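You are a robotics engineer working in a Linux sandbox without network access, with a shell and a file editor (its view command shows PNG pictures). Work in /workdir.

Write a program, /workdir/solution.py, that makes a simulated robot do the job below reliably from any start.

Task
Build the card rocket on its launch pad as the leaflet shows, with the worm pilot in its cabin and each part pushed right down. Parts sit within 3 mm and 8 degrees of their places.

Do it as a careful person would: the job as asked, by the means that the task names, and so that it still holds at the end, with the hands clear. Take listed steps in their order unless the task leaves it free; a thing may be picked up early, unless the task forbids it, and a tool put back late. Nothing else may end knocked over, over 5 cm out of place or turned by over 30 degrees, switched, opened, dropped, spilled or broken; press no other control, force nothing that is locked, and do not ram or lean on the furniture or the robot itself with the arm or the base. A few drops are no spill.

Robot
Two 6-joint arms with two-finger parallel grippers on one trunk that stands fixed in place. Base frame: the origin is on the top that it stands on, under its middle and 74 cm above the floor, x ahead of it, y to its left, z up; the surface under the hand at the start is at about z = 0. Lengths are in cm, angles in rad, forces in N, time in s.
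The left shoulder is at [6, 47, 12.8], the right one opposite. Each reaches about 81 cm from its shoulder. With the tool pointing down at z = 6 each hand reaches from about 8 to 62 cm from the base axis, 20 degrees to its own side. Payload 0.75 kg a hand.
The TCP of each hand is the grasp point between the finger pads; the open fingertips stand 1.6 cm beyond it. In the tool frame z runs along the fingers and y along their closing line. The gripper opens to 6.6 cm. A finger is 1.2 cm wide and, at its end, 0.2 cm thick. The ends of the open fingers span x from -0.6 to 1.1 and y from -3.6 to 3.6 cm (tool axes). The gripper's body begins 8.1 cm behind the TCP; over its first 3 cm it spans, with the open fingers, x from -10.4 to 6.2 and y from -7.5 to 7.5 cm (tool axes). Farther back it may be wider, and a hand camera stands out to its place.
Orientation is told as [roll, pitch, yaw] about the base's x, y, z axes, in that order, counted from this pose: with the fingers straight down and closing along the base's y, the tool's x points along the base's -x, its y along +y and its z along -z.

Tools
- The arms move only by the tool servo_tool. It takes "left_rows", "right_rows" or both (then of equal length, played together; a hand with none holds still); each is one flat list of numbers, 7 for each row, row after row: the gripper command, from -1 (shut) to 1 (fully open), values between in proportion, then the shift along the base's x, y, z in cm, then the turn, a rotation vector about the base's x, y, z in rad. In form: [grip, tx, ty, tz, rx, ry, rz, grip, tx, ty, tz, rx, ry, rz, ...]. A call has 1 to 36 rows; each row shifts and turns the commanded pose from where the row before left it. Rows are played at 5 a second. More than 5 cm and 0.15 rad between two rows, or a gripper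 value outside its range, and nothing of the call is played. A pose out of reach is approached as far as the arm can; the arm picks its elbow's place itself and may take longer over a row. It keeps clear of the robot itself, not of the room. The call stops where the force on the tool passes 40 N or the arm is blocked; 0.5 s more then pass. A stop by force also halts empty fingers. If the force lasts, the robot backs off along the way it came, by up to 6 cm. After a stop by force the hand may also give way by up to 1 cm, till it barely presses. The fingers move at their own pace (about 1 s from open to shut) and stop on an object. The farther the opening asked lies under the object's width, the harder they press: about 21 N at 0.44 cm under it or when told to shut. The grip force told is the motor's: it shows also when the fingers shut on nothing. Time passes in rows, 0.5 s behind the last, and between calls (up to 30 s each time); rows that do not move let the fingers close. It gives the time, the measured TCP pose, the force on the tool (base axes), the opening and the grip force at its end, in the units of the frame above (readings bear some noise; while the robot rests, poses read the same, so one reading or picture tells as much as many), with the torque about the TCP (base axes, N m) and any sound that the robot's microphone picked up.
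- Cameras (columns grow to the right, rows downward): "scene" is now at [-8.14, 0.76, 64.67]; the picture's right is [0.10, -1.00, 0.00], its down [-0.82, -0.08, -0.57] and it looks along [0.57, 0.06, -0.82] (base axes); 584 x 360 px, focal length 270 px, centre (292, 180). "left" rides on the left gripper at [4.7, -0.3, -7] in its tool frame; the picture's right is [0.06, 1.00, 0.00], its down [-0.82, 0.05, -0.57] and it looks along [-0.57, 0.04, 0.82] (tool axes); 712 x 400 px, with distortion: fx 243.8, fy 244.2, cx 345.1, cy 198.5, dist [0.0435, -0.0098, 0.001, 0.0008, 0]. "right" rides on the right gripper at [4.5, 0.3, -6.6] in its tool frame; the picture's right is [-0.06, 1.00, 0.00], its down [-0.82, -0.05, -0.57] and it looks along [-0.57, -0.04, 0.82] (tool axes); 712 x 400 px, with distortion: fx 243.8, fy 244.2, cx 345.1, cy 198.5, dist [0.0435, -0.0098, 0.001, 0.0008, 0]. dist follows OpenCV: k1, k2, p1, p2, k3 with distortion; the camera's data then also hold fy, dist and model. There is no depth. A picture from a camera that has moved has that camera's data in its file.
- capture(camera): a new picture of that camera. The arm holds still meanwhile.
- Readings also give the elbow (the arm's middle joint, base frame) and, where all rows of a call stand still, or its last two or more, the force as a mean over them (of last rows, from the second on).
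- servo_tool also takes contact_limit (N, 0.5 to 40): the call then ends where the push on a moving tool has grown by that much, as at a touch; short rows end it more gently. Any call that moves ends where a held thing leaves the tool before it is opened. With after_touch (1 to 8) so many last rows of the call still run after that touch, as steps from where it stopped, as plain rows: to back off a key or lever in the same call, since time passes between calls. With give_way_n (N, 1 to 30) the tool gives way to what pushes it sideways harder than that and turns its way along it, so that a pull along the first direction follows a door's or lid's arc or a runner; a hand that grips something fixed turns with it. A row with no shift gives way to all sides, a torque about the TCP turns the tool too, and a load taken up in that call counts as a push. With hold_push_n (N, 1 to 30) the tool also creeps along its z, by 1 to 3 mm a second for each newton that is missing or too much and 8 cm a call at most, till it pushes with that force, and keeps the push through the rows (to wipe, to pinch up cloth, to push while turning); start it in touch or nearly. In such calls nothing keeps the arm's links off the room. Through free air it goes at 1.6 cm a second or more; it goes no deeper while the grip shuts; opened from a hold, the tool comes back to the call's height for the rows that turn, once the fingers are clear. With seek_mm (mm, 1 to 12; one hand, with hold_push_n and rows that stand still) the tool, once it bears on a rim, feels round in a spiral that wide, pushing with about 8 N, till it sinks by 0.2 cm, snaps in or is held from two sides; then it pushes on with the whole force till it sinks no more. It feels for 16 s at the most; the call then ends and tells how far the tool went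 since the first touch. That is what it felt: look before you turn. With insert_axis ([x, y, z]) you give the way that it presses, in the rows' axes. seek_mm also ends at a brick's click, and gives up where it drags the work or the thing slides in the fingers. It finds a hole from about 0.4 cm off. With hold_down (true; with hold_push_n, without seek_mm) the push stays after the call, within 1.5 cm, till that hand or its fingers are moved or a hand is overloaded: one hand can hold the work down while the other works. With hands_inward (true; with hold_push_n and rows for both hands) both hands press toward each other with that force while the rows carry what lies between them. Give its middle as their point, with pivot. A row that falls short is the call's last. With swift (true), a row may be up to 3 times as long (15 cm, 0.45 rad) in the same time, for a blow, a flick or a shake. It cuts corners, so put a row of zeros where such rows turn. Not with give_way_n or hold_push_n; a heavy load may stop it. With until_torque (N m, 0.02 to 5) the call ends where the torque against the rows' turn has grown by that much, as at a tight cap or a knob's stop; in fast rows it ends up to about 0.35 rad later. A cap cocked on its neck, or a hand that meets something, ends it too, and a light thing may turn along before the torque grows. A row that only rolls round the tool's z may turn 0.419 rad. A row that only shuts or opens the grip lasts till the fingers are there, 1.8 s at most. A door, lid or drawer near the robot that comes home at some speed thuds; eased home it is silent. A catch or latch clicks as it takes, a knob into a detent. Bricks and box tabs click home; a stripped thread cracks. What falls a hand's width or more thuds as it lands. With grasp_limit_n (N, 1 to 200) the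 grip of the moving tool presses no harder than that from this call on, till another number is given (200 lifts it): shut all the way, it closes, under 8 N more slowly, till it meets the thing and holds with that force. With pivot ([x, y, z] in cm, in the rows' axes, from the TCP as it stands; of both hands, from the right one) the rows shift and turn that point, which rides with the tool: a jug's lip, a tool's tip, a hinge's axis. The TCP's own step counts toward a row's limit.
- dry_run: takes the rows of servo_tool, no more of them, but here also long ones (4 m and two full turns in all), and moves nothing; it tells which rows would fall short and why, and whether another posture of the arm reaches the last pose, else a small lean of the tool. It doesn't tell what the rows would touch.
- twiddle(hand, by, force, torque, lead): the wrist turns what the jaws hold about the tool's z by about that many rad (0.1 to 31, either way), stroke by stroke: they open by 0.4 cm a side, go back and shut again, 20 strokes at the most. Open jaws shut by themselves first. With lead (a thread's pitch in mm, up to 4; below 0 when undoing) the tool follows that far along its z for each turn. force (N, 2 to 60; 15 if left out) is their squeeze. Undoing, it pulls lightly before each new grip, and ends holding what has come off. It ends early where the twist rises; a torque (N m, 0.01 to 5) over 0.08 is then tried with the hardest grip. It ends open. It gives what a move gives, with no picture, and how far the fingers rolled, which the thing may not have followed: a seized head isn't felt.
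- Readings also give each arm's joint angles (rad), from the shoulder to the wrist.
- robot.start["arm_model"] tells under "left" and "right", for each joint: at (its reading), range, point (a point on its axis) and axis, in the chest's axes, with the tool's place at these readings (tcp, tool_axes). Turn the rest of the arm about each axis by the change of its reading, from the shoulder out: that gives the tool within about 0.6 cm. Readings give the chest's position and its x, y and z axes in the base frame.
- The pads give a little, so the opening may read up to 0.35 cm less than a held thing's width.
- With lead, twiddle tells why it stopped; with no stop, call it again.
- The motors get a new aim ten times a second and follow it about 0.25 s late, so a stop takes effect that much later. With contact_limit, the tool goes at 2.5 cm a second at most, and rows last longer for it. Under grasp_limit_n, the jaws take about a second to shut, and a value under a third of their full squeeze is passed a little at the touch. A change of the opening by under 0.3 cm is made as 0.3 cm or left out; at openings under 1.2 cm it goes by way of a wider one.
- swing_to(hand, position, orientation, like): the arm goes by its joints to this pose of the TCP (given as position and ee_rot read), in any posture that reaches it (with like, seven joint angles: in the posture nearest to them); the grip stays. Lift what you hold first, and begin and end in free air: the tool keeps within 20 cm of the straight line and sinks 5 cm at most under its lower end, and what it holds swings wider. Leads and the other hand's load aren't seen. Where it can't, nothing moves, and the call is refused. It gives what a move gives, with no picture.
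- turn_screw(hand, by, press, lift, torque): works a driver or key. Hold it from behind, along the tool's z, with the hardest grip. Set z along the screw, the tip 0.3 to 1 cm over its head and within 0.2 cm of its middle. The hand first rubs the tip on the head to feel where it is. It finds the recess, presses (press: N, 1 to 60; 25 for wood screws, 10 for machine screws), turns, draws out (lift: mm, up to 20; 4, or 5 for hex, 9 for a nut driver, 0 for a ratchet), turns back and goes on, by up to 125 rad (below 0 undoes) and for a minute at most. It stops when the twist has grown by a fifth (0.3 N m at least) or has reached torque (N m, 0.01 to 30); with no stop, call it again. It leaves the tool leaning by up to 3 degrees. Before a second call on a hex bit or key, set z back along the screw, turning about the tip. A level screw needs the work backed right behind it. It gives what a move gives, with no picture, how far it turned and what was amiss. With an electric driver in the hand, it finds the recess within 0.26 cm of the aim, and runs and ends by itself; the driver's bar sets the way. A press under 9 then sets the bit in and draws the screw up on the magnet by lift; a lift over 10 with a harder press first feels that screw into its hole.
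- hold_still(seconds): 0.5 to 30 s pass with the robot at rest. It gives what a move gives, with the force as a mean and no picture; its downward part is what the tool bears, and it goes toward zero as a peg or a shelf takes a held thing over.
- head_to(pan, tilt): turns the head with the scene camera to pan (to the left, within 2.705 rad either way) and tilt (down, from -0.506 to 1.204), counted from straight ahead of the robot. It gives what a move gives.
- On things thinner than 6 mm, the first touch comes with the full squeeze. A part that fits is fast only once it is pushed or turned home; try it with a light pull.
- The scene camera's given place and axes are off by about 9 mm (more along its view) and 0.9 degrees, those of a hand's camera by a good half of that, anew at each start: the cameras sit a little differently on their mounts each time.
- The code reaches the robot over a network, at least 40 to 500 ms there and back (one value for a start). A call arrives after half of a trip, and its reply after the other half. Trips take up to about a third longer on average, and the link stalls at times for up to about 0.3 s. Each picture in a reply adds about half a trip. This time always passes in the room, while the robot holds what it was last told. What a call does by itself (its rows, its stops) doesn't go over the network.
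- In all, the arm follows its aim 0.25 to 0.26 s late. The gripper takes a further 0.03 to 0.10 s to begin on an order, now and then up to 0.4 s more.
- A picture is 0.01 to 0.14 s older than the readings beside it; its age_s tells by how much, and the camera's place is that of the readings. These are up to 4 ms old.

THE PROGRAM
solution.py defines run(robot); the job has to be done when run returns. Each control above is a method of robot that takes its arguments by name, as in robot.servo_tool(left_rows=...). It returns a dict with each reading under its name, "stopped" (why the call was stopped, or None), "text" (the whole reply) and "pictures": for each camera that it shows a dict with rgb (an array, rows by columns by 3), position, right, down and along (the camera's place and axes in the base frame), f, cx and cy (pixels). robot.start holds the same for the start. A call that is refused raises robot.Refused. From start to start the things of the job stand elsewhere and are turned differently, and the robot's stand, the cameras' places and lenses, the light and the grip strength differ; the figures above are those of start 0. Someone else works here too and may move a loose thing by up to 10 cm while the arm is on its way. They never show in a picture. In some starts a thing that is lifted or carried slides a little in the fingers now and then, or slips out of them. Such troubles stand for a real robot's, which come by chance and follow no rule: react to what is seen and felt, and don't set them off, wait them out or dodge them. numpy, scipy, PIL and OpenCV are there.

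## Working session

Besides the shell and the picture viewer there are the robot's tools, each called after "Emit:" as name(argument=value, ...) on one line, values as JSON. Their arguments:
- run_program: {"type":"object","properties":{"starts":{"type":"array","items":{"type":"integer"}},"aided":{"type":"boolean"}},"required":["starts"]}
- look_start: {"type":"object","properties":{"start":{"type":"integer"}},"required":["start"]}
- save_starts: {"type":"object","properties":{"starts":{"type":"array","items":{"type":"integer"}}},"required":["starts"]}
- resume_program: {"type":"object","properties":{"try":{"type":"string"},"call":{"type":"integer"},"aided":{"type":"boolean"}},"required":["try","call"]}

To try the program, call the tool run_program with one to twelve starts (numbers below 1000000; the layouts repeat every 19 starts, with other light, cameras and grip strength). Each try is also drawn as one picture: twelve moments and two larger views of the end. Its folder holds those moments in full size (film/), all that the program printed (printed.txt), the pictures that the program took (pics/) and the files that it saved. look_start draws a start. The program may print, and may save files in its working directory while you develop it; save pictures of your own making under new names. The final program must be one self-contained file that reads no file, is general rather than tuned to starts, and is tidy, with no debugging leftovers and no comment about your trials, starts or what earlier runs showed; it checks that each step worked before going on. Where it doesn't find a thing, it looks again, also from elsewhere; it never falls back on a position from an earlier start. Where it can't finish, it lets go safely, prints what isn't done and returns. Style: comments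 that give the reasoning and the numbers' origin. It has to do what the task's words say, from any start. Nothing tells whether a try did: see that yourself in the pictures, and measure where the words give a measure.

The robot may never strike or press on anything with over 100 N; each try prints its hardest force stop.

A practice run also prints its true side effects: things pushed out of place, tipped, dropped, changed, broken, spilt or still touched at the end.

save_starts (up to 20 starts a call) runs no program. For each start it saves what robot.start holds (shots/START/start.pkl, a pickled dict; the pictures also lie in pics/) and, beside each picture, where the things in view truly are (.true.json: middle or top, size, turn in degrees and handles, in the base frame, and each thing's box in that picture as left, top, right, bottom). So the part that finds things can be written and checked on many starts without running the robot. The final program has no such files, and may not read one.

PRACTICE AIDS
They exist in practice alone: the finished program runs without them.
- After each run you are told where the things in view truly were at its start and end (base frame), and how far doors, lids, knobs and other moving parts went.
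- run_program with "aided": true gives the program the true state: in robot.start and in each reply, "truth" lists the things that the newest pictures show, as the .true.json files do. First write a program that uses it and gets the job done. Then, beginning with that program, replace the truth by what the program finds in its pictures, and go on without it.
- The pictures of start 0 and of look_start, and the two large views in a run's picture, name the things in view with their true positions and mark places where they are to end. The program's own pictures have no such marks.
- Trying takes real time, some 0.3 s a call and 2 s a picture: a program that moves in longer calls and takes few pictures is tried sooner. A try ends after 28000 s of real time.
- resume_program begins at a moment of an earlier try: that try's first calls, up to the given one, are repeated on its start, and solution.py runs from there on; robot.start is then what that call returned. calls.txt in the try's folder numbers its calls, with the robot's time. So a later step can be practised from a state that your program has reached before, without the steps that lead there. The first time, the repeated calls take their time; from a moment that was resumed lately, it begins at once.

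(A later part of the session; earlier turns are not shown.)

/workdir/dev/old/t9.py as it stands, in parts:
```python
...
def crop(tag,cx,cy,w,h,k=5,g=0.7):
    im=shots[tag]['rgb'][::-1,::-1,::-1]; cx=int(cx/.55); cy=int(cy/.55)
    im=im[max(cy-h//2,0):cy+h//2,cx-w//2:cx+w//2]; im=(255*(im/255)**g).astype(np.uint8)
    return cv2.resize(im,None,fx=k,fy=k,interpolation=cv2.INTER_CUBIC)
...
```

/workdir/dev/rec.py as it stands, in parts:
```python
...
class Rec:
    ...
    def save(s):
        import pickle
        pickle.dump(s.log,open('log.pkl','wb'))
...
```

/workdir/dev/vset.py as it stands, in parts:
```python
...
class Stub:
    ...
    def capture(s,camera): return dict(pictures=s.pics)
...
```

```bash
cd /workdir; ls runs/053_start36113 runs/053_start36113/film; ls runs/053_start36113/pics | grep png | tail -40 | tr '\n' ' '; tail -170 runs/053_start36113/calls.txt | cut -c1-150; cat dev/t100.py
```

```text
runs/053_start36113:
calls.txt
film
film.png
pics
printed.txt
solution.py

runs/053_start36113/film:
00_0s.png
01_36s.png
02_78s.png
03_117s.png
04_163s.png
05_230s.png
06_342s.png
07_456s.png
08_536s.png
09_604s.png
10_738s.png
11_829s.png
409_right.png 410_left.png 414_right.png 415_left.png 418_scene.png 421_left.png 423_left.png 426_left.png 447_left.png 449_left.png 452_left.png 453_right.png 460_left.png 461_right.png 481_left.png 482_right.png 484_left.png 485_right.png 491_left.png 492_right.png 508_left.png 509_right.png 512_left.png 513_right.png 535_left.png 536_right.png 539_scene.png 542_right.png 544_right.png 547_right.png 566_right.png 569_right.png 572_right.png 573_left.png 581_right.png 582_left.png 592_right.png 593_left.png 596_right.png 597_left.png 382 590.8 s servo_tool
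383 591.0 s capture
384 592.5 s servo_tool
385 593.4 s servo_tool
386 594.4 s servo_tool
387 595.5 s servo_tool
388 596.5 s servo_tool
389 597.5 s servo_tool
390 598.5 s servo_tool
391 599.4 s servo_tool
392 600.4 s servo_tool
393 601.4 s servo_tool
394 602.4 s servo_tool
395 603.4 s servo_tool
396 604.3 s servo_tool
397 605.3 s servo_tool
398 606.3 s servo_tool
399 607.2 s servo_tool
400 608.2 s servo_tool
401 611.0 s servo_tool
402 612.8 s servo_tool
403 613.1 s capture
404 618.3 s servo_tool
405 618.6 s capture
406 620.7 s servo_tool
407 624.1 s servo_tool
408 624.4 s capture
409 624.8 s capture
410 630.5 s servo_tool
411 631.5 s servo_tool
412 632.5 s servo_tool
413 633.5 s servo_tool
414 634.5 s servo_tool
415 635.5 s servo_tool
416 635.8 s capture
417 636.2 s capture
418 640.8 s servo_tool
419 641.8 s servo_tool
420 642.8 s servo_tool
421 643.8 s servo_tool
422 644.8 s servo_tool
423 645.7 s servo_tool
424 646.7 s servo_tool
425 647.7 s servo_tool
426 648.7 s servo_tool
427 649.7 s servo_tool
428 650.9 s servo_tool
429 652.0 s servo_tool
430 653.0 s servo_tool
431 654.0 s servo_tool
432 655.0 s servo_tool
433 656.0 s servo_tool
434 656.9 s servo_tool
435 657.9 s servo_tool
436 658.2 s capture
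437 658.6 s capture
438 664.5 s servo_tool
439 664.8 s capture
440 665.2 s capture
441 670.5 s servo_tool
442 671.5 s servo_tool
443 672.5 s servo_tool
444 673.5 s servo_tool
445 673.7 s capture
446 674.2 s capture
447 679.2 s servo_tool
448 680.2 s servo_tool
449 681.2 s servo_tool
450 682.2 s servo_tool
451 683.1 s servo_tool
452 684.1 s servo_tool
453 685.1 s servo_tool
454 686.1 s servo_tool
455 687.1 s servo_tool
456 688.0 s servo_tool
457 689.0 s servo_tool
458 690.0 s servo_tool
459 691.0 s servo_tool
460 692.0 s servo_tool
461 693.0 s servo_tool
462 693.3 s capture
463 693.7 s capture
464 699.9 s servo_tool
465 702.1 s servo_tool
466 702.4 s capture
467 702.8 s capture
468 706.9 s servo_tool
469 708.5 s servo_tool
470 709.6 s servo_tool
471 710.6 s servo_tool
472 711.6 s servo_tool
473 712.6 s servo_tool
474 713.5 s servo_tool
475 714.6 s servo_tool
476 715.5 s servo_tool
477 716.5 s servo_tool
478 717.5 s servo_tool
479 718.5 s servo_tool
480 719.5 s servo_tool
481 720.5 s servo_tool
482 721.5 s servo_tool
483 722.5 s servo_tool
484 724.3 s servo_tool
485 725.5 s servo_tool
486 726.7 s servo_tool
487 728.7 s servo_tool
488 729.0 s capture
489 729.4 s capture
490 734.0 s servo_tool
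491 737.4 s servo_tool
492 737.7 s capture
493 739.2 s servo_tool
494 743.2 s servo_tool
495 743.5 s capture
496 748.7 s servo_tool
497 748.9 s capture
498 751.2 s servo_tool
499 753.2 s servo_tool
500 753.4 s capture
501 754.7 s servo_tool
502 755.6 s servo_tool
503 756.6 s servo_tool
504 757.6 s servo_tool
505 758.6 s servo_tool
506 759.6 s servo_tool
507 760.5 s servo_tool
508 761.5 s servo_tool
509 762.5 s servo_tool
510 763.5 s servo_tool
511 764.5 s servo_tool
512 765.4 s servo_tool
513 766.5 s servo_tool
514 767.5 s servo_tool
515 768.5 s servo_tool
516 769.6 s servo_tool
517 772.5 s servo_tool
518 774.2 s servo_tool
519 774.5 s capture
520 780.9 s servo_tool
521 781.2 s capture
522 782.8 s servo_tool
523 785.2 s servo_tool
524 785.5 s capture
525 785.9 s capture
526 791.4 s servo_tool
527 792.3 s servo_tool
528 793.3 s servo_tool
529 794.3 s servo_tool
530 795.3 s servo_tool
531 796.3 s servo_tool
532 797.3 s servo_tool
533 797.5 s capture
534 798.0 s capture
535 803.5 s servo_tool
536 804.5 s servo_tool
537 805.5 s servo_tool
538 806.5 s servo_tool
539 807.5 s servo_tool
540 808.5 s servo_tool
541 809.5 s servo_tool
542 810.5 s servo_tool
543 811.4 s servo_tool
544 811.7 s capture
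545 812.1 s capture
546 818.5 s servo_tool
547 820.8 s servo_tool
548 821.0 s capture
549 821.4 s capture
550 824.6 s servo_tool
551 828.7 s servo_tool
import glob,pickle,numpy as np,sys
for d in sorted(sum([glob.glob('/workdir/runs/%s*'%a) for a in sys.argv[1:]],[])):
    try: log=pickle.load(open(d+'/log.pkl','rb'))
    except FileNotFoundError: continue
    L=[l.strip() for l in open(d+'/out.txt') if l.startswith('[')]
    pl=[int(l[1:l.index(']')]) for l in L if 'placed worm' in l]
    if not pl: continue
    def stage(i):
        s=[l for l in L if int(l[1:l.index(']')])<=i and l.split()[1] in('plan','placed','push','settled','took','off')]
        p=[l for l in s if l.split()[1]=='plan']
        return p[-1].split()[2]+':'+s[-1].split()[1]
    last=None;out=[];cur={}
    for i,(n,kw,r) in enumerate(log):
        for t in r.get('truth',[]): cur[t['name']]=t['yaw']
        if i<pl[-1]-1: continue
        v=tuple((cur[k]-cur['launch pad']+180)%360-180 for k in('worm pilot','cabin deck'))
        if last is None: last=v; d0=v[1]; out.append('%d'%v[0])
        if abs(v[0]-last[0])>=2: out.append('@%d %s w%d d%d'%(i,stage(i),v[0],v[1]-d0)); last=v
    print(d[14:],'end %d'%v[0],out)
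```

View /workdir/runs/053_start36113/film.png

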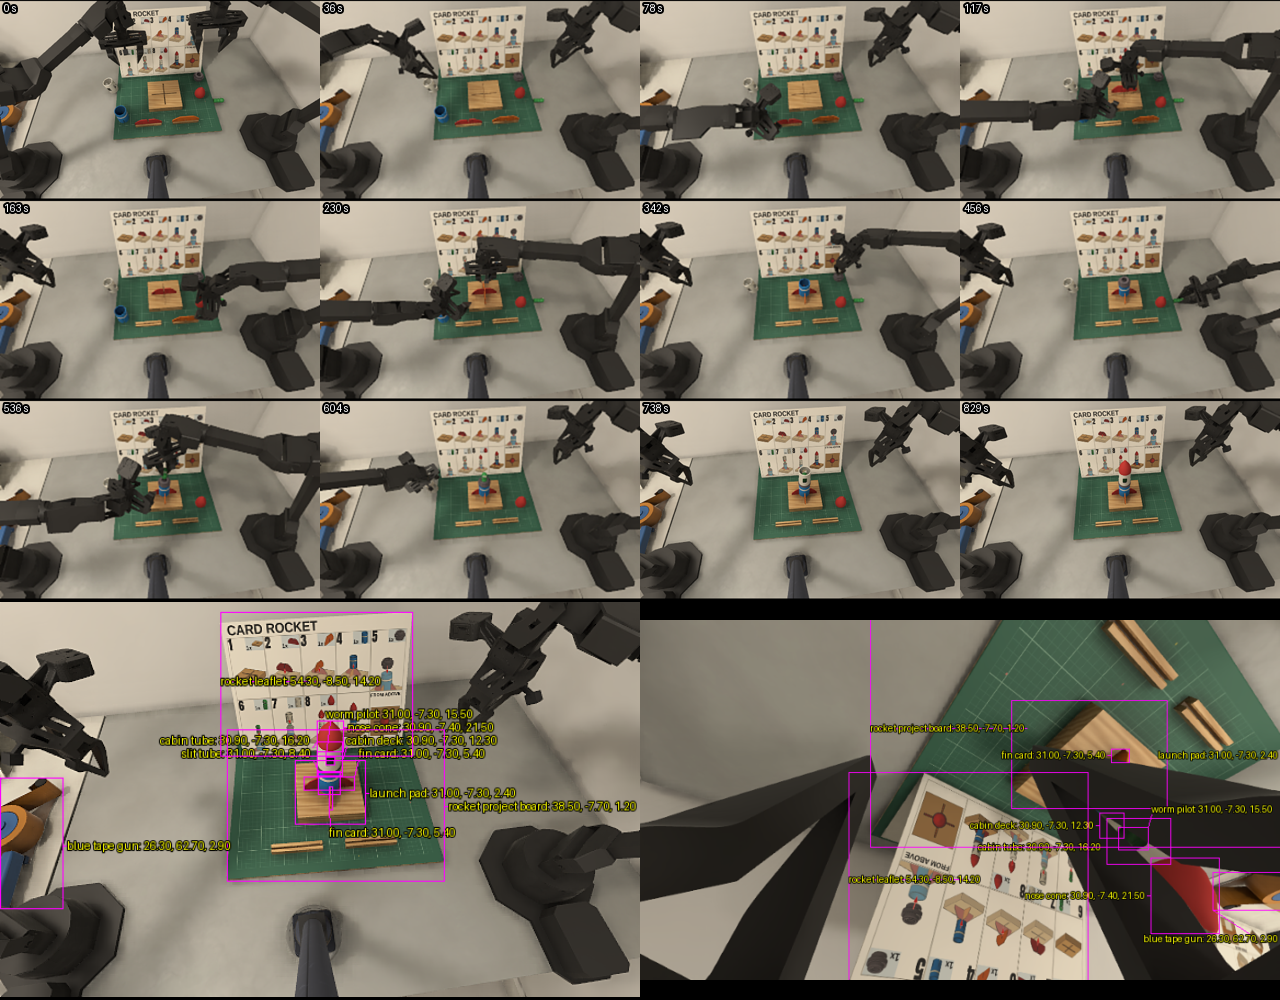

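View /workdir/runs/053_start36105/film.png

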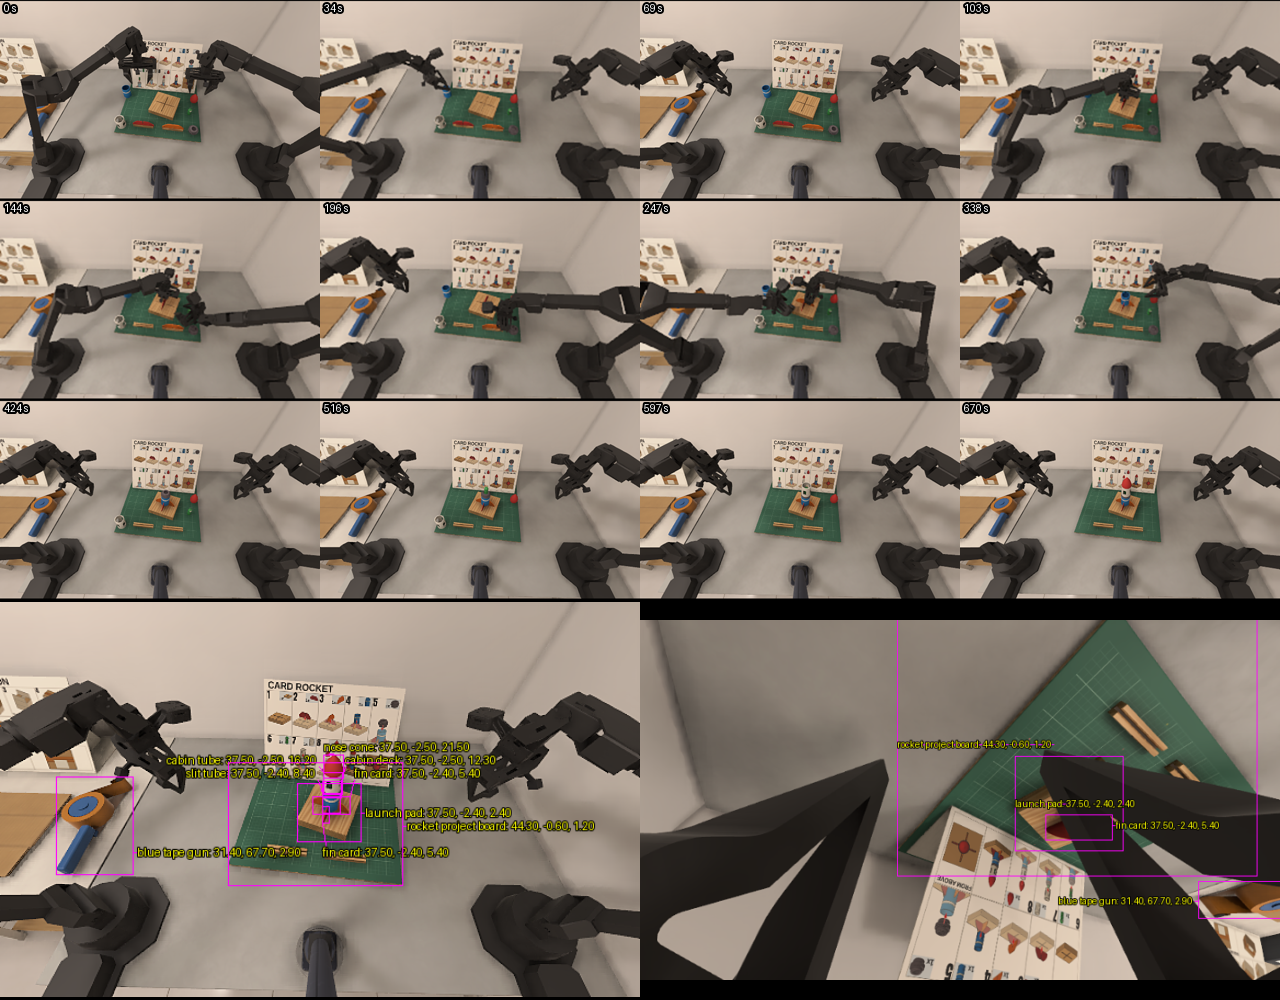

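```bash
cd /workdir; cat > solution.py <<'EOF'
def run(robot):
    seen = {}
    for cam in ("scene", "left", "right"):
        for t in robot.capture(camera=cam).get("truth", []):
            seen[t["name"]] = t
    for n in ("launch pad", "slit tube", "cabin deck", "worm pilot", "cabin tube"):
        if n in seen:
            print(n, seen[n]["centre"], seen[n]["yaw"], seen[n]["tilt"])
    for s in ("left", "right"):
        print(s, robot.start.get(s + "_position"), robot.start.get(s + "_wrist_force"))
EOF
cd runs/053_start36113/pics; python3 - <<'EOF'
from PIL import Image
names=['452_left','453_right','460_left','461_right','481_left','482_right','484_left','485_right','508_left','509_right','512_left','513_right','535_left','536_right']
W=Image.new('RGB',(4*356,4*260))
for i,n in enumerate(names):
    im=Image.open(n+'.png').crop((190,60,546,320)); W.paste(im,((i%4)*356,(i//4)*260))
W.save('/workdir/dev/v36113.png')
EOF
```

```text
(no output)
```

View /workdir/dev/v36113.png

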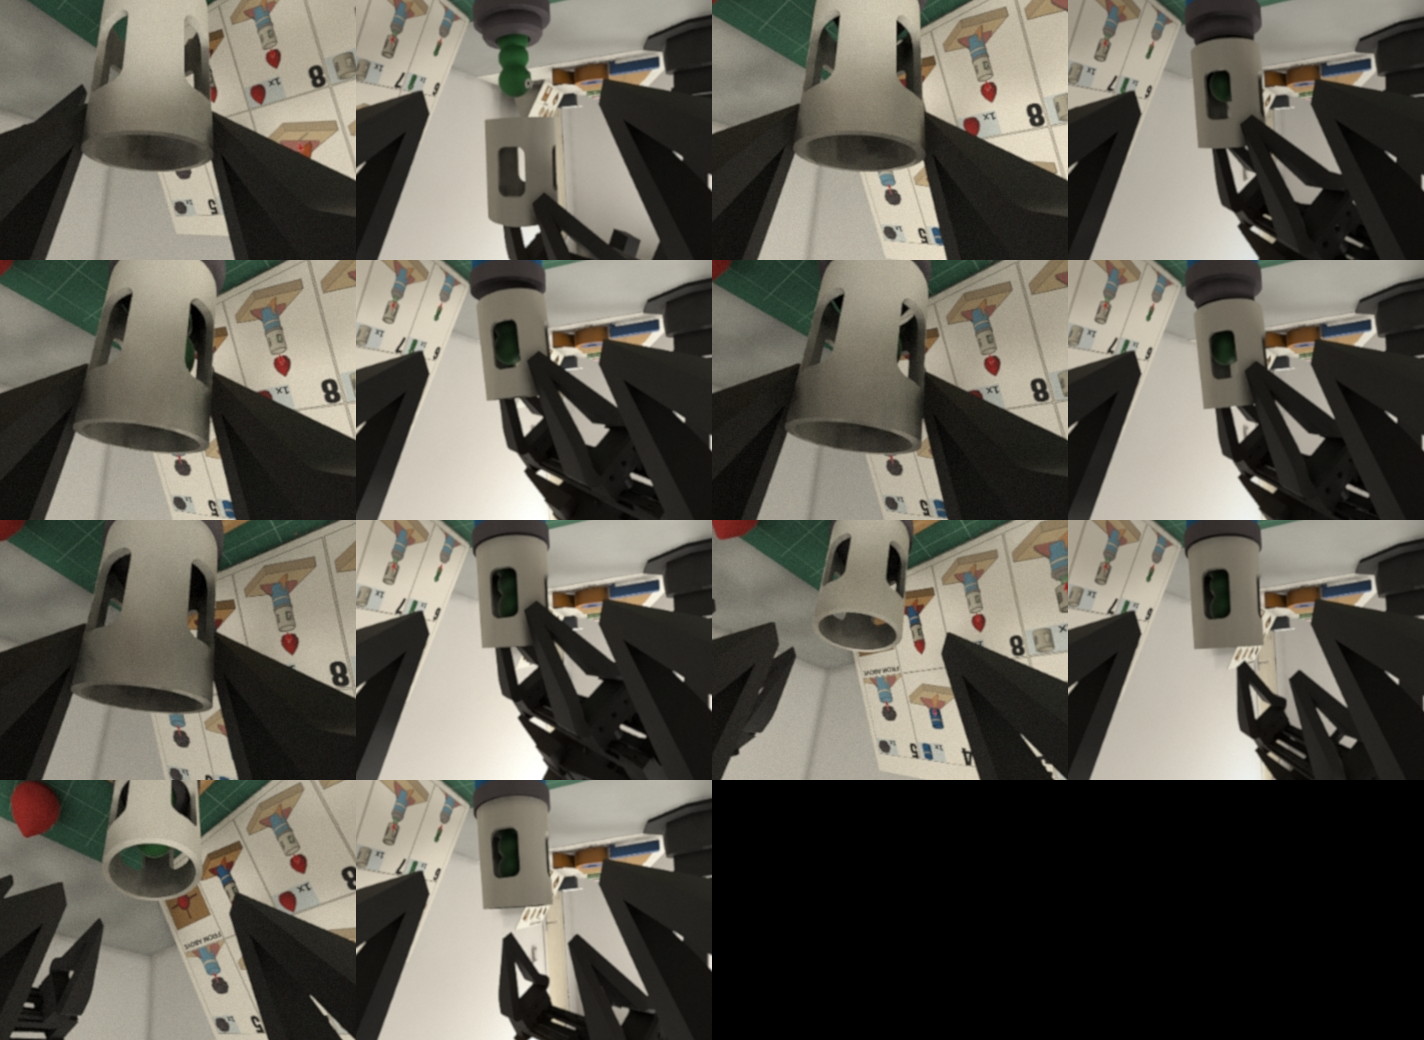

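Emit:
resume_program(try="053_start36113", call=415, aided=true)

```text
start 36113: the program ran to its end; ended at 637 s after 3 calls; force stops 0; side effects: rocket cabin is still touched; picture: runs/054_start36113/film.png
truly, at the start (base frame, cm): launch pad middle [31.0, -7.3, 2.4], turned -93.0 degrees; fin card middle [17.9, 1.4, 3.6], turned -93.0 degrees; fin card middle [17.1, -14.6, 3.6], turned -93.0 degrees; slit tube middle [22.5, 12.2, 4.5], turned 99.0 degrees; cabin deck middle [39.6, -26.3, 2.7], turned -3.0 degrees; worm pilot middle [25.3, -32.6, 1.1], turned 164.0 degrees; cabin tube middle [39.3, 17.7, 3.6], turned -18.0 degrees; nose cone middle [29.6, -24.2, 4.2], turned -93.0 degrees; rocket project board middle [38.5, -7.7, 1.2], turned -93.0 degrees; rocket leaflet middle [54.3, -8.5, 14.2], turned -93.0 degrees
truly, at the end (base frame, cm): launch pad middle [31.0, -7.3, 2.4], turned -93.0 degrees; fin card middle [31.0, -7.2, 5.4], turned -93.0 degrees; fin card middle [31.0, -7.3, 5.4], turned 177.0 degrees; slit tube middle [31.0, -7.2, 8.4], turned 87.0 degrees; cabin deck middle [31.0, -7.2, 12.3], turned 27.0 degrees; worm pilot middle [31.0, -7.2, 15.5], turned -92.0 degrees; cabin tube middle [30.9, -7.3, 17.7], turned -94.0 degrees; nose cone middle [24.6, -23.3, 4.2], turned -94.0 degrees; rocket project board middle [38.5, -7.7, 1.2], turned -93.0 degrees; rocket leaflet middle [54.3, -8.5, 14.2], turned -93.0 degrees
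launch pad [31.0, -7.3, 2.4] -93.0 0
slit tube [31.0, -7.2, 8.4] 87.0 0
cabin deck [31.0, -7.2, 12.3] 27.0 0
worm pilot [31.0, -7.2, 15.5] -92.0 0
cabin tube [30.9, -7.3, 17.7] -94.0 1
left [30.77, -6.67, 20.73] [5.4, -11.6, 2.5]
right [27.73, -15.42, 19.55] [0.9, -1.5, 1.3]
```

Emit:
resume_program(try="053_start36113", call=435, aided=true)

```text
start 36113: the program ran to its end; ended at 659 s after 3 calls; force stops 0; side effects: rocket cabin is still touched; picture: runs/055_start36113/film.png
truly, at the start (base frame, cm): launch pad middle [31.0, -7.3, 2.4], turned -93.0 degrees; fin card middle [17.9, 1.4, 3.6], turned -93.0 degrees; fin card middle [17.1, -14.6, 3.6], turned -93.0 degrees; slit tube middle [22.5, 12.2, 4.5], turned 99.0 degrees; cabin deck middle [39.6, -26.3, 2.7], turned -3.0 degrees; worm pilot middle [25.3, -32.6, 1.1], turned 164.0 degrees; cabin tube middle [39.3, 17.7, 3.6], turned -18.0 degrees; nose cone middle [29.6, -24.2, 4.2], turned -93.0 degrees; rocket project board middle [38.5, -7.7, 1.2], turned -93.0 degrees; rocket leaflet middle [54.3, -8.5, 14.2], turned -93.0 degrees
truly, at the end (base frame, cm): launch pad middle [31.0, -7.3, 2.4], turned -93.0 degrees; fin card middle [31.0, -7.3, 5.4], turned -93.0 degrees; fin card middle [31.0, -7.3, 5.4], turned 177.0 degrees; slit tube middle [31.1, -7.3, 8.4], turned 87.0 degrees; cabin deck middle [31.3, -7.1, 12.3], turned 27.0 degrees; worm pilot middle [31.4, -7.0, 15.4], turned -92.0 degrees; cabin tube middle [30.9, -7.2, 17.0], turned -95.0 degrees; nose cone middle [24.6, -23.3, 4.2], turned -94.0 degrees; rocket project board middle [38.5, -7.7, 1.2], turned -93.0 degrees; rocket leaflet middle [54.3, -8.5, 14.2], turned -93.0 degrees
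launch pad [31.0, -7.3, 2.4] -93.0 0
slit tube [31.1, -7.3, 8.4] 87.0 3
cabin deck [31.3, -7.1, 12.3] 27.0 3
worm pilot [31.4, -7.0, 15.4] -92.0 3
cabin tube [30.9, -7.2, 17.0] -95.0 4
left [30.82, -6.63, 19.1] [-1.0, 4.0, 5.8]
right [27.72, -15.42, 19.4] [0.5, -1.1, 0.3]
```

Emit:
resume_program(try="053_start36113", call=444, aided=true)

```text
start 36113: the program ran to its end; ended at 675 s after 3 calls; force stops 0; side effects: rocket cabin is still touched; picture: runs/056_start36113/film.png
truly, at the start (base frame, cm): launch pad middle [31.0, -7.3, 2.4], turned -93.0 degrees; fin card middle [17.9, 1.4, 3.6], turned -93.0 degrees; fin card middle [17.1, -14.6, 3.6], turned -93.0 degrees; slit tube middle [22.5, 12.2, 4.5], turned 99.0 degrees; cabin deck middle [39.6, -26.3, 2.7], turned -3.0 degrees; worm pilot middle [25.3, -32.6, 1.1], turned 164.0 degrees; cabin tube middle [39.3, 17.7, 3.6], turned -18.0 degrees; nose cone middle [29.6, -24.2, 4.2], turned -93.0 degrees; rocket project board middle [38.5, -7.7, 1.2], turned -93.0 degrees; rocket leaflet middle [54.3, -8.5, 14.2], turned -93.0 degrees
truly, at the end (base frame, cm): launch pad middle [31.0, -7.3, 2.4], turned -93.0 degrees; fin card middle [31.0, -7.3, 5.4], turned -93.0 degrees; fin card middle [31.0, -7.3, 5.4], turned 177.0 degrees; slit tube middle [30.9, -7.3, 8.4], turned 87.0 degrees; cabin deck middle [31.0, -7.2, 12.3], turned 28.0 degrees; worm pilot middle [31.0, -7.2, 15.5], turned -86.0 degrees; cabin tube middle [30.8, -7.3, 17.7], turned -94.0 degrees; nose cone middle [24.6, -23.3, 4.2], turned -94.0 degrees; rocket project board middle [38.5, -7.7, 1.2], turned -93.0 degrees; rocket leaflet middle [54.3, -8.5, 14.2], turned -93.0 degrees
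launch pad [31.0, -7.3, 2.4] -93.0 0
slit tube [30.9, -7.3, 8.4] 87.0 0
cabin deck [31.0, -7.2, 12.3] 28.0 0
worm pilot [31.0, -7.2, 15.5] -86.0 0
cabin tube [30.8, -7.3, 17.7] -94.0 1
left [30.85, -6.62, 19.83] [6.0, -11.7, 2.1]
right [27.73, -15.42, 19.36] [0.6, -0.8, 0.1]
```

Emit:
resume_program(try="053_start36113", call=461, aided=true)

```text
start 36113: the program ran to its end; ended at 694 s after 3 calls; force stops 0; side effects: rocket cabin is still touched; picture: runs/057_start36113/film.png
truly, at the start (base frame, cm): launch pad middle [31.0, -7.3, 2.4], turned -93.0 degrees; fin card middle [17.9, 1.4, 3.6], turned -93.0 degrees; fin card middle [17.1, -14.6, 3.6], turned -93.0 degrees; slit tube middle [22.5, 12.2, 4.5], turned 99.0 degrees; cabin deck middle [39.6, -26.3, 2.7], turned -3.0 degrees; worm pilot middle [25.3, -32.6, 1.1], turned 164.0 degrees; cabin tube middle [39.3, 17.7, 3.6], turned -18.0 degrees; nose cone middle [29.6, -24.2, 4.2], turned -93.0 degrees; rocket project board middle [38.5, -7.7, 1.2], turned -93.0 degrees; rocket leaflet middle [54.3, -8.5, 14.2], turned -93.0 degrees
truly, at the end (base frame, cm): launch pad middle [31.0, -7.3, 2.4], turned -93.0 degrees; fin card middle [31.0, -7.3, 5.4], turned -93.0 degrees; fin card middle [30.9, -7.3, 5.4], turned 177.0 degrees; slit tube middle [30.9, -7.4, 8.3], turned 87.0 degrees; cabin deck middle [31.0, -7.4, 12.3], turned 28.0 degrees; worm pilot middle [31.0, -7.4, 15.4], turned -86.0 degrees; cabin tube middle [31.0, -7.3, 16.2], turned -96.0 degrees; nose cone middle [24.6, -23.3, 4.2], turned -94.0 degrees; rocket project board middle [38.5, -7.7, 1.2], turned -93.0 degrees; rocket leaflet middle [54.3, -8.5, 14.2], turned -93.0 degrees
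launch pad [31.0, -7.3, 2.4] -93.0 0
slit tube [30.9, -7.4, 8.4] 87.0 0
cabin deck [31.0, -7.4, 12.3] 28.0 0
worm pilot [31.0, -7.4, 15.4] -86.0 0
cabin tube [31.0, -7.3, 16.2] -96.0 1
left [31.05, -6.64, 18.27] [-1.6, 5.1, 2.4]
right [27.73, -15.41, 19.33] [0.7, -0.6, 0.0]
```

```bash
cd /workdir; cp dev/old/final_053.py solution.py; cd dev; cat pushes.py; timeout 200 python3 pushes.py "cabin tube" ../runs/052_* | cut -c1-400; timeout 300 python3 t100.py 031 032 033 034 035 036 037 052 | cut -c1-220
```

```text
import re,sys,glob
for f in sys.argv[2:]:
    part=None; cur=[]
    for l in open(f+'/out.txt'):
        m=re.match(r'\[\d+\] plan (.*?) (left|right)',l)
        if m: part=m[1]
        m=re.match(r'\[\d+\] push (\d+) \[(.*?)\] \[(.*?)\] \[(.*?)\]',l)
        if m: cur.append((float(m[2].split()[2]),float(m[4].split()[2]),'W'*(m[1]=='9')))
        elif cur:
            if sys.argv[1] in part: print(f[5:],part[:6],' '.join('%s%.2f:%.0f'%(c,-a,b) for a,b,c in cur))
            cur=[]
ns/052_start19000 cabin  1.45:4 1.29:3 0.97:4 0.73:5 0.69:6 0.69:7 0.68:6 0.67:3 0.66:1 0.65:7 0.48:2 0.42:7 0.27:10 -0.02:10
ns/052_start19001 cabin  1.93:3 1.33:3 1.03:4 0.91:4 0.89:3 0.71:-1 0.73:-2 0.77:2 0.73:4 0.68:3 0.68:-1 0.67:5 0.44:8 0.22:0 0.17:5 0.15:10 -0.06:9 -0.21:14
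ns/052_start19005 cabin  2.06:4 1.21:5 1.11:5 0.83:5 0.82:6 0.80:5 0.60:6 0.39:5 0.37:1 0.33:-2 0.33:1 0.22:6 0.20:0 0.20:5 -0.01:2 -0.03:9
ns/052_start19006 cabin  1.99:1 1.76:4 1.47:6 0.94:4 0.90:4 0.73:8 0.67:8 0.66:5 0.64:4 0.41:9 0.14:9 -0.19:12
ns/052_start19009 cabin  1.69:3 1.29:4 1.21:4 0.88:5 0.80:5 0.72:5 0.70:1 0.59:7 0.23:6 0.02:7 -0.02:8
ns/052_start19010 cabin  1.66:5 1.41:4 1.16:4 0.86:5 0.79:3 0.74:6 0.73:8 0.69:6 0.63:-4 0.67:-1 0.70:2 0.59:-1 0.38:-0 0.33:4 0.10:8 -0.29:10
ns/052_start19011 cabin  1.24:4 1.21:4 0.77:4 0.66:5 0.46:5 0.12:4 -0.04:6 -0.05:7
ns/052_start19012 cabin  1.73:4 1.00:4 0.81:4 0.78:5 0.78:6 0.73:-1 0.76:3 0.79:-4 0.79:3 0.77:6 0.50:6 0.41:1 0.32:9 0.06:9 -0.08:15
ns/052_start19013 cabin  1.48:4 1.26:3 1.23:2 1.02:3 0.86:5 0.86:1 0.82:-1 0.84:3 0.88:4 0.84:3 0.83:0 0.77:1 0.75:7 0.58:8 0.19:9 0.01:8 -0.09:10
ns/052_start19015 cabin  2.06:4 1.57:5 0.96:4 0.91:4 0.86:5 0.79:5 0.78:-1 0.79:-3 0.81:4 0.78:1 0.76:7 0.67:-4 0.64:2 0.65:7 0.42:9 0.20:1 0.09:8 -0.06:10
031_start3817 end -178 ['-180', '@500 nose:push w-178 d0']Traceback (most recent call last):
  File "/workdir/dev/t100.py", line 14, in <module>
    for t in r.get('truth',[]): cur[t['name']]=t['yaw']
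                                               ~^^^^^^^
KeyError: 'yaw'
```

```bash
cd /workdir/dev; for s in 19013 19012 19015; do awk '/plan cabin tube/{f=1} /plan nose/{f=0} f' ../runs/052_start$s/out.txt | grep -v "there\|measure\|inspect\|spin" | cut -c1-150; echo; done; sed -i "s/for t in r.get('truth',\[\]): cur\[t\['name'\]\]=t\['yaw'\]/for t in r.get('truth',[]): cur[t['name']]=t.get('yaw',0)/" t100.py; timeout 400 python3 t100.py 033 034 035 036 037 052 | cut -c1-220
```

```text
[407] plan cabin tube left 0.445 put [ 0.38  -0.418 -0.825] [-0.555  0.611 -0.565] at [30.976 -7.041 13.   ]
[410] hover 0.908 [0.096 0.057 0.013 0.002 0.005 0.031]
[425] settled [0.078 0.009 0.134] [0.005 0.003 0.003]
[426] took [0.008 0.089 0.143] 4.61
[428] in hand cabin tube 0.756 [-0.094  0.002  0.213] [ 0.002 -0.006 -0.006] 4.61
[430] in hand cabin tube 0.702 [ 0.013  0.002 -0.008] [-0.002  0.002 -0.002] 4.61
[434] slide cabin tube [ 0.01   0.    -0.013] [-0.001  0.001 -0.   ]
[434] off [-0.119  0.342 -6.439] [-0.012 -0.024  0.001]
[438] settled [ 0.025 -0.002 -0.074] [ 0.004  0.006 -0.   ]
[440] slide cabin tube [ 0.011 -0.003 -0.01 ] [-0.     0.002  0.001]
[440] off [ 0.119  0.158 -2.027] [-0.     0.005 -0.001]
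[445] settled [-0.001  0.033  0.143] [ 0.005 -0.003  0.004]
[447] slide cabin tube [-0.003  0.     0.002] [ 0.001 -0.     0.   ]
[447] off [-0.005  0.027 -1.743] [ 0.005 -0.004  0.004]
[448] push 0 [ 0.019 -0.003 -1.483] [ 0.008 -0.004  0.006] [  4.2 -12.2   3.6]
[449] push 0 [-0.066 -0.081 -1.258] [ 0.007 -0.003 -0.   ] [  4.9 -12.8   3.1]
[450] push 0 [-0.109 -0.04  -1.232] [ 0.01  -0.001 -0.003] [  4.7 -10.9   2.5]
[451] push 0 [-0.037 -0.018 -1.021] [ 0.01  -0.001 -0.003] [  4.9 -11.3   2.8]
[452] push 0 [-0.046  0.058 -0.864] [ 0.014  0.001 -0.001] [  4.1 -12.    5.4]
[453] push 0 [-0.02   0.036 -0.862] [ 0.014  0.008 -0.002] [ 2.3 -5.   0.9]
[454] push 0 [ 0.08  -0.106 -0.816] [ 0.009  0.003 -0.003] [-2.4  3.1 -0.6]
[455] push 0 [ 0.084 -0.082 -0.845] [ 0.01   0.002 -0.003] [-0.1 -0.1  2.9]
[456] push 0 [ 0.033  0.077 -0.881] [ 0.016  0.005 -0.001] [ 1.3 -3.4  4.4]
[457] push 0 [ 0.03   0.083 -0.838] [ 0.016  0.003 -0.   ] [-1.   2.   3.2]
[458] push 0 [ 0.045  0.038 -0.826] [0.014 0.002 0.001] [-3.6  6.3  0.3]
[459] push 0 [ 0.103 -0.011 -0.771] [ 0.007 -0.001  0.   ] [-4.5  9.4  0.7]
[460] push 1 [ 0.088 -0.017 -0.753] [0.004 0.003 0.001] [-1.9  0.3  7. ]
[461] push 0 [-0.016  0.087 -0.583] [0.005 0.006 0.002] [ 0.7 -2.4  7.8]
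[462] push 1 [-0.027  0.062 -0.193] [0.004 0.007 0.004] [ 1.5 -3.8  9.2]
[463] push 0 [-0.056  0.073 -0.015] [0.004 0.009 0.005] [-0.5 -2.   8.4]
[464] push 1 [-0.146  0.179  0.089] [0.009 0.013 0.007] [ 0.9 -3.3 10.2]
[467] slide cabin tube [ 0.021 -0.004 -0.201] [-0.002  0.021  0.003]
[467] off [-0.059  0.021 -0.036] [-0.007  0.001  0.013]
[471] placed cabin tube [ 0.001 -0.007  0.017] 0.141 -0.911 [([0.1, 0.0, -0.0], -1.0, 0)]

[371] plan cabin tube left 0.081 put [ 0.199 -0.335 -0.921] [-0.471  0.792 -0.389] at [33.668 -1.524 13.   ]
[374] hover 0.882 [ 0.055 -0.018 -0.009  0.    -0.    -0.02 ]
[392] settled [ 0.072 -0.016  0.486] [-0.001 -0.004 -0.001]
[393] took [0.053 0.081 0.452] 4.62
[395] in hand cabin tube 0.676 [-0.12  -0.007  0.132] [-0.002 -0.007 -0.004] 4.62
[397] in hand cabin tube 0.68 [-0.     0.006  0.002] [ 0.     0.    -0.002] 4.62
[401] slide cabin tube [ 0.06   0.037 -0.08 ] [-0.003  0.007 -0.012]
[401] off [-0.118  0.193 -6.556] [-0.008 -0.009 -0.015]
[412] settled [-0.077  0.01  -0.079] [0.003 0.01  0.005]
[414] slide cabin tube [ 0.011 -0.001 -0.012] [0.012 0.    0.005]
[414] off [-0.108  0.094 -1.929] [0.007 0.004 0.016]
[415] push 0 [-0.118  0.118 -1.733] [0.009 0.005 0.016] [ 4.9 -9.5  3.5]
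[416] push 0 [-0.021 -0.035 -0.998] [0.003 0.    0.016] [  6.6 -11.9   3.6]
[417] push 0 [ 0.031 -0.001 -0.805] [0.004 0.002 0.015] [  7.1 -12.6   4. ]
[418] push 0 [ 0.034  0.006 -0.78 ] [0.008 0.004 0.015] [  6.5 -11.2   4.6]
[419] push 1 [-0.017  0.094 -0.777] [0.013 0.007 0.015] [ 5.3 -9.   6.2]
[420] push 1 [ 0.046  0.044 -0.728] [0.014 0.005 0.015] [-1.5  1.4 -0.9]
[421] push 1 [ 0.151  0.031 -0.757] [0.013 0.003 0.016] [ 0.2 -2.6  3.2]
[422] push 1 [ 0.177 -0.081 -0.788] [ 0.006 -0.001  0.015] [-6.1  9.2 -3.6]
[423] push 1 [ 0.157 -0.06  -0.789] [ 0.006 -0.001  0.015] [-1.5  3.1  3.1]
[424] push 2 [ 0.064  0.078 -0.774] [0.012 0.002 0.015] [ 1.5 -1.9  5.6]
[425] push 0 [-0.     0.127 -0.499] [0.014 0.004 0.015] [ 2.8 -4.5  6.2]
[426] push 0 [ 0.009  0.047 -0.412] [0.009 0.003 0.015] [-5.4  8.5  1.3]
[427] push 0 [ 0.005  0.053 -0.318] [0.01  0.003 0.015] [ 1.6 -3.5  8.7]
[428] push 0 [ 0.001  0.096 -0.061] [0.011 0.004 0.015] [ 0.2 -2.6  8.7]
[429] push 1 [-0.059  0.099  0.083] [0.014 0.008 0.015] [ 3.3 -6.6 14.9]
[432] slide cabin tube [-0.006 -0.03  -0.071] [0.001 0.021 0.006]
[432] off [-0.012  0.027  0.003] [-0.005 -0.003  0.021]
[436] placed cabin tube [-0.014 -0.011  0.001] 0.237 -1.239 [([0.0, 0.1, -0.0], -92.0, 0)]

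[354] plan cabin tube left 0.361 put [ 0.295 -0.481 -0.825] [-0.431  0.704 -0.565] at [33.505 -8.204 13.   ]
[357] hover 0.931 [ 0.011  0.061 -0.019  0.002 -0.     0.033]
[374] settled [ 0.014 -0.009  0.196] [0.01  0.005 0.007]
[375] took [-0.097 -0.105  0.249] 4.52
[377] in hand cabin tube 0.718 [-0.098 -0.011  0.116] [-0.003 -0.012  0.011] 4.52
[379] in hand cabin tube 0.72 [0.207 0.024 0.144] [-0.008  0.009 -0.012] 4.52
[383] slide cabin tube [ 0.037  0.02  -0.057] [-0.005  0.002 -0.007]
[383] off [ 0.034  0.155 -6.206] [-0.014 -0.015 -0.02 ]
[389] settled [ 0.029 -0.031 -0.005] [-0.004 -0.    -0.005]
[391] slide cabin tube [ 0.011  0.006 -0.018] [-0.002  0.    -0.003]
[391] off [ 0.014 -0.012 -1.9  ] [-0.007  0.001 -0.003]
[392] push 0 [-0.001  0.133 -2.06 ] [ 0.001  0.005 -0.003] [  7.1 -12.9   4.3]
[393] push 0 [ 0.037  0.045 -1.569] [-0.003  0.003 -0.003] [  7.  -15.1   5.2]
[394] push 0 [ 0.063 -0.012 -0.959] [-0.006  0.001 -0.002] [  7.3 -15.4   4.2]
[395] push 0 [ 0.029  0.061 -0.91 ] [-0.002  0.003 -0.002] [  6.4 -14.1   4.1]
[396] push 1 [ 0.013  0.125 -0.86 ] [ 0.004  0.005 -0.001] [  6.6 -14.5   5.4]
[397] push 2 [ 0.063  0.005 -0.791] [ 0.011  0.007 -0.   ] [  6.3 -16.2   5.1]
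[398] push 2 [ 0.072 -0.015 -0.784] [0.011 0.006 0.   ] [-0.5 -0.4 -0.8]
[399] push 2 [ 0.125 -0.13  -0.79 ] [0.006 0.003 0.   ] [-2.4  6.6 -3.4]
[400] push 2 [ 0.078 -0.101 -0.81 ] [0.008 0.005 0.   ] [ 2.5 -7.4  4.3]
[401] push 2 [ 0.024 -0.083 -0.781] [ 0.009  0.005 -0.   ] [-0.8  2.4  0.6]
[402] push 3 [-0.046  0.051 -0.762] [0.015 0.008 0.   ] [ 2.5 -6.6  7. ]
[403] push 0 [ 0.068 -0.099 -0.673] [0.008 0.003 0.001] [-6.2 12.  -4. ]
[404] push 0 [ 0.072 -0.093 -0.638] [0.006 0.001 0.001] [-2.3  3.4  1.8]
[405] push 1 [-0.034  0.094 -0.653] [0.014 0.005 0.001] [ 0.6 -3.7  7.4]
[406] push 2 [-0.034  0.166 -0.424] [0.016 0.006 0.003] [ 2.5 -5.3  9.4]
[407] push 0 [ 0.022 -0.017 -0.199] [ 0.005  0.003 -0.004] [-4.6 11.   0.8]
[408] push 0 [ 0.012  0.034 -0.089] [ 0.005  0.003 -0.004] [ 0.7 -4.   7.8]
[409] push 1 [-0.032  0.127  0.057] [ 0.009  0.005 -0.002] [ 1.5 -5.2  9.9]
[412] slide cabin tube [-0.013  0.009 -0.012] [-0.001  0.008 -0.004]
[412] off [ 0.024 -0.001 -0.024] [-0.001  0.    -0.004]
[416] placed cabin tube [-0.005  0.019 -0.016] 0.316 -1.561 [([0.2, 0.0, -0.0], 179.0, 0)]

033_start9501 end -1 ['-2']
033_start9505 end -6 ['-1', '@469 nose:push w-4 d0', '@492 nose:push w-6 d0']
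033_start9516 end 1 ['-1', '@476 nose:push w1 d0']
033_start9517 end 0 ['-1']
033_start9520 end 0 ['0']
033_start9524 end 0 ['0']
033_start9535 end 0 ['0']
033_start9536 end 0 ['0']
033_start9543 end 1 ['1']
033_start9555 end -3 ['-1', '@349 cabin:push w-3 d-2']
034_start11400 end 0 ['1']
034_start11402 end 0 ['0']
034_start11404 end 1 ['0']
034_start11407 end -1 ['-1']
034_start11408 end 0 ['0']
034_start11409 end 0 ['0']
034_start11411 end 0 ['-1']
034_start11412 end 1 ['0']
034_start11414 end 0 ['0']
034_start11418 end 1 ['1']
035_start13301 end -2 ['-2']
035_start13303 end 0 ['0']
035_start13306 end 2 ['1']
035_start13310 end -1 ['-1']
035_start13313 end 1 ['1']
035_start13315 end 2 ['2']
035_start13316 end 0 ['0']
035_start13317 end 1 ['1']
035_start9505 end 3 ['0', '@355 cabin:push w3 d4']
035_start9535 end -1 ['0']
036_start15200 end 1 ['1']
036_start15202 end 2 ['1']
036_start15207 end 1 ['0']
036_start15211 end 2 ['2']
036_start15212 end 0 ['-1']
037_start17100 end -1 ['-1']
037_start17102 end 0 ['0']
037_start17107 end 1 ['1']
037_start17111 end 1 ['1']
037_start17112 end 0 ['0']
037_start17115 end 2 ['2']
052_start19000 end 1 ['1']
052_start19001 end -1 ['-1']
052_start19005 end 1 ['1']
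052_start19006 end 0 ['1']
052_start19009 end 1 ['1']
052_start19010 end -1 ['-1']
052_start19011 end 0 ['0']
052_start19012 end 0 ['0']
052_start19013 end 1 ['1']
052_start19015 end -1 ['2', '@394 cabin:push w0 d-2']
```

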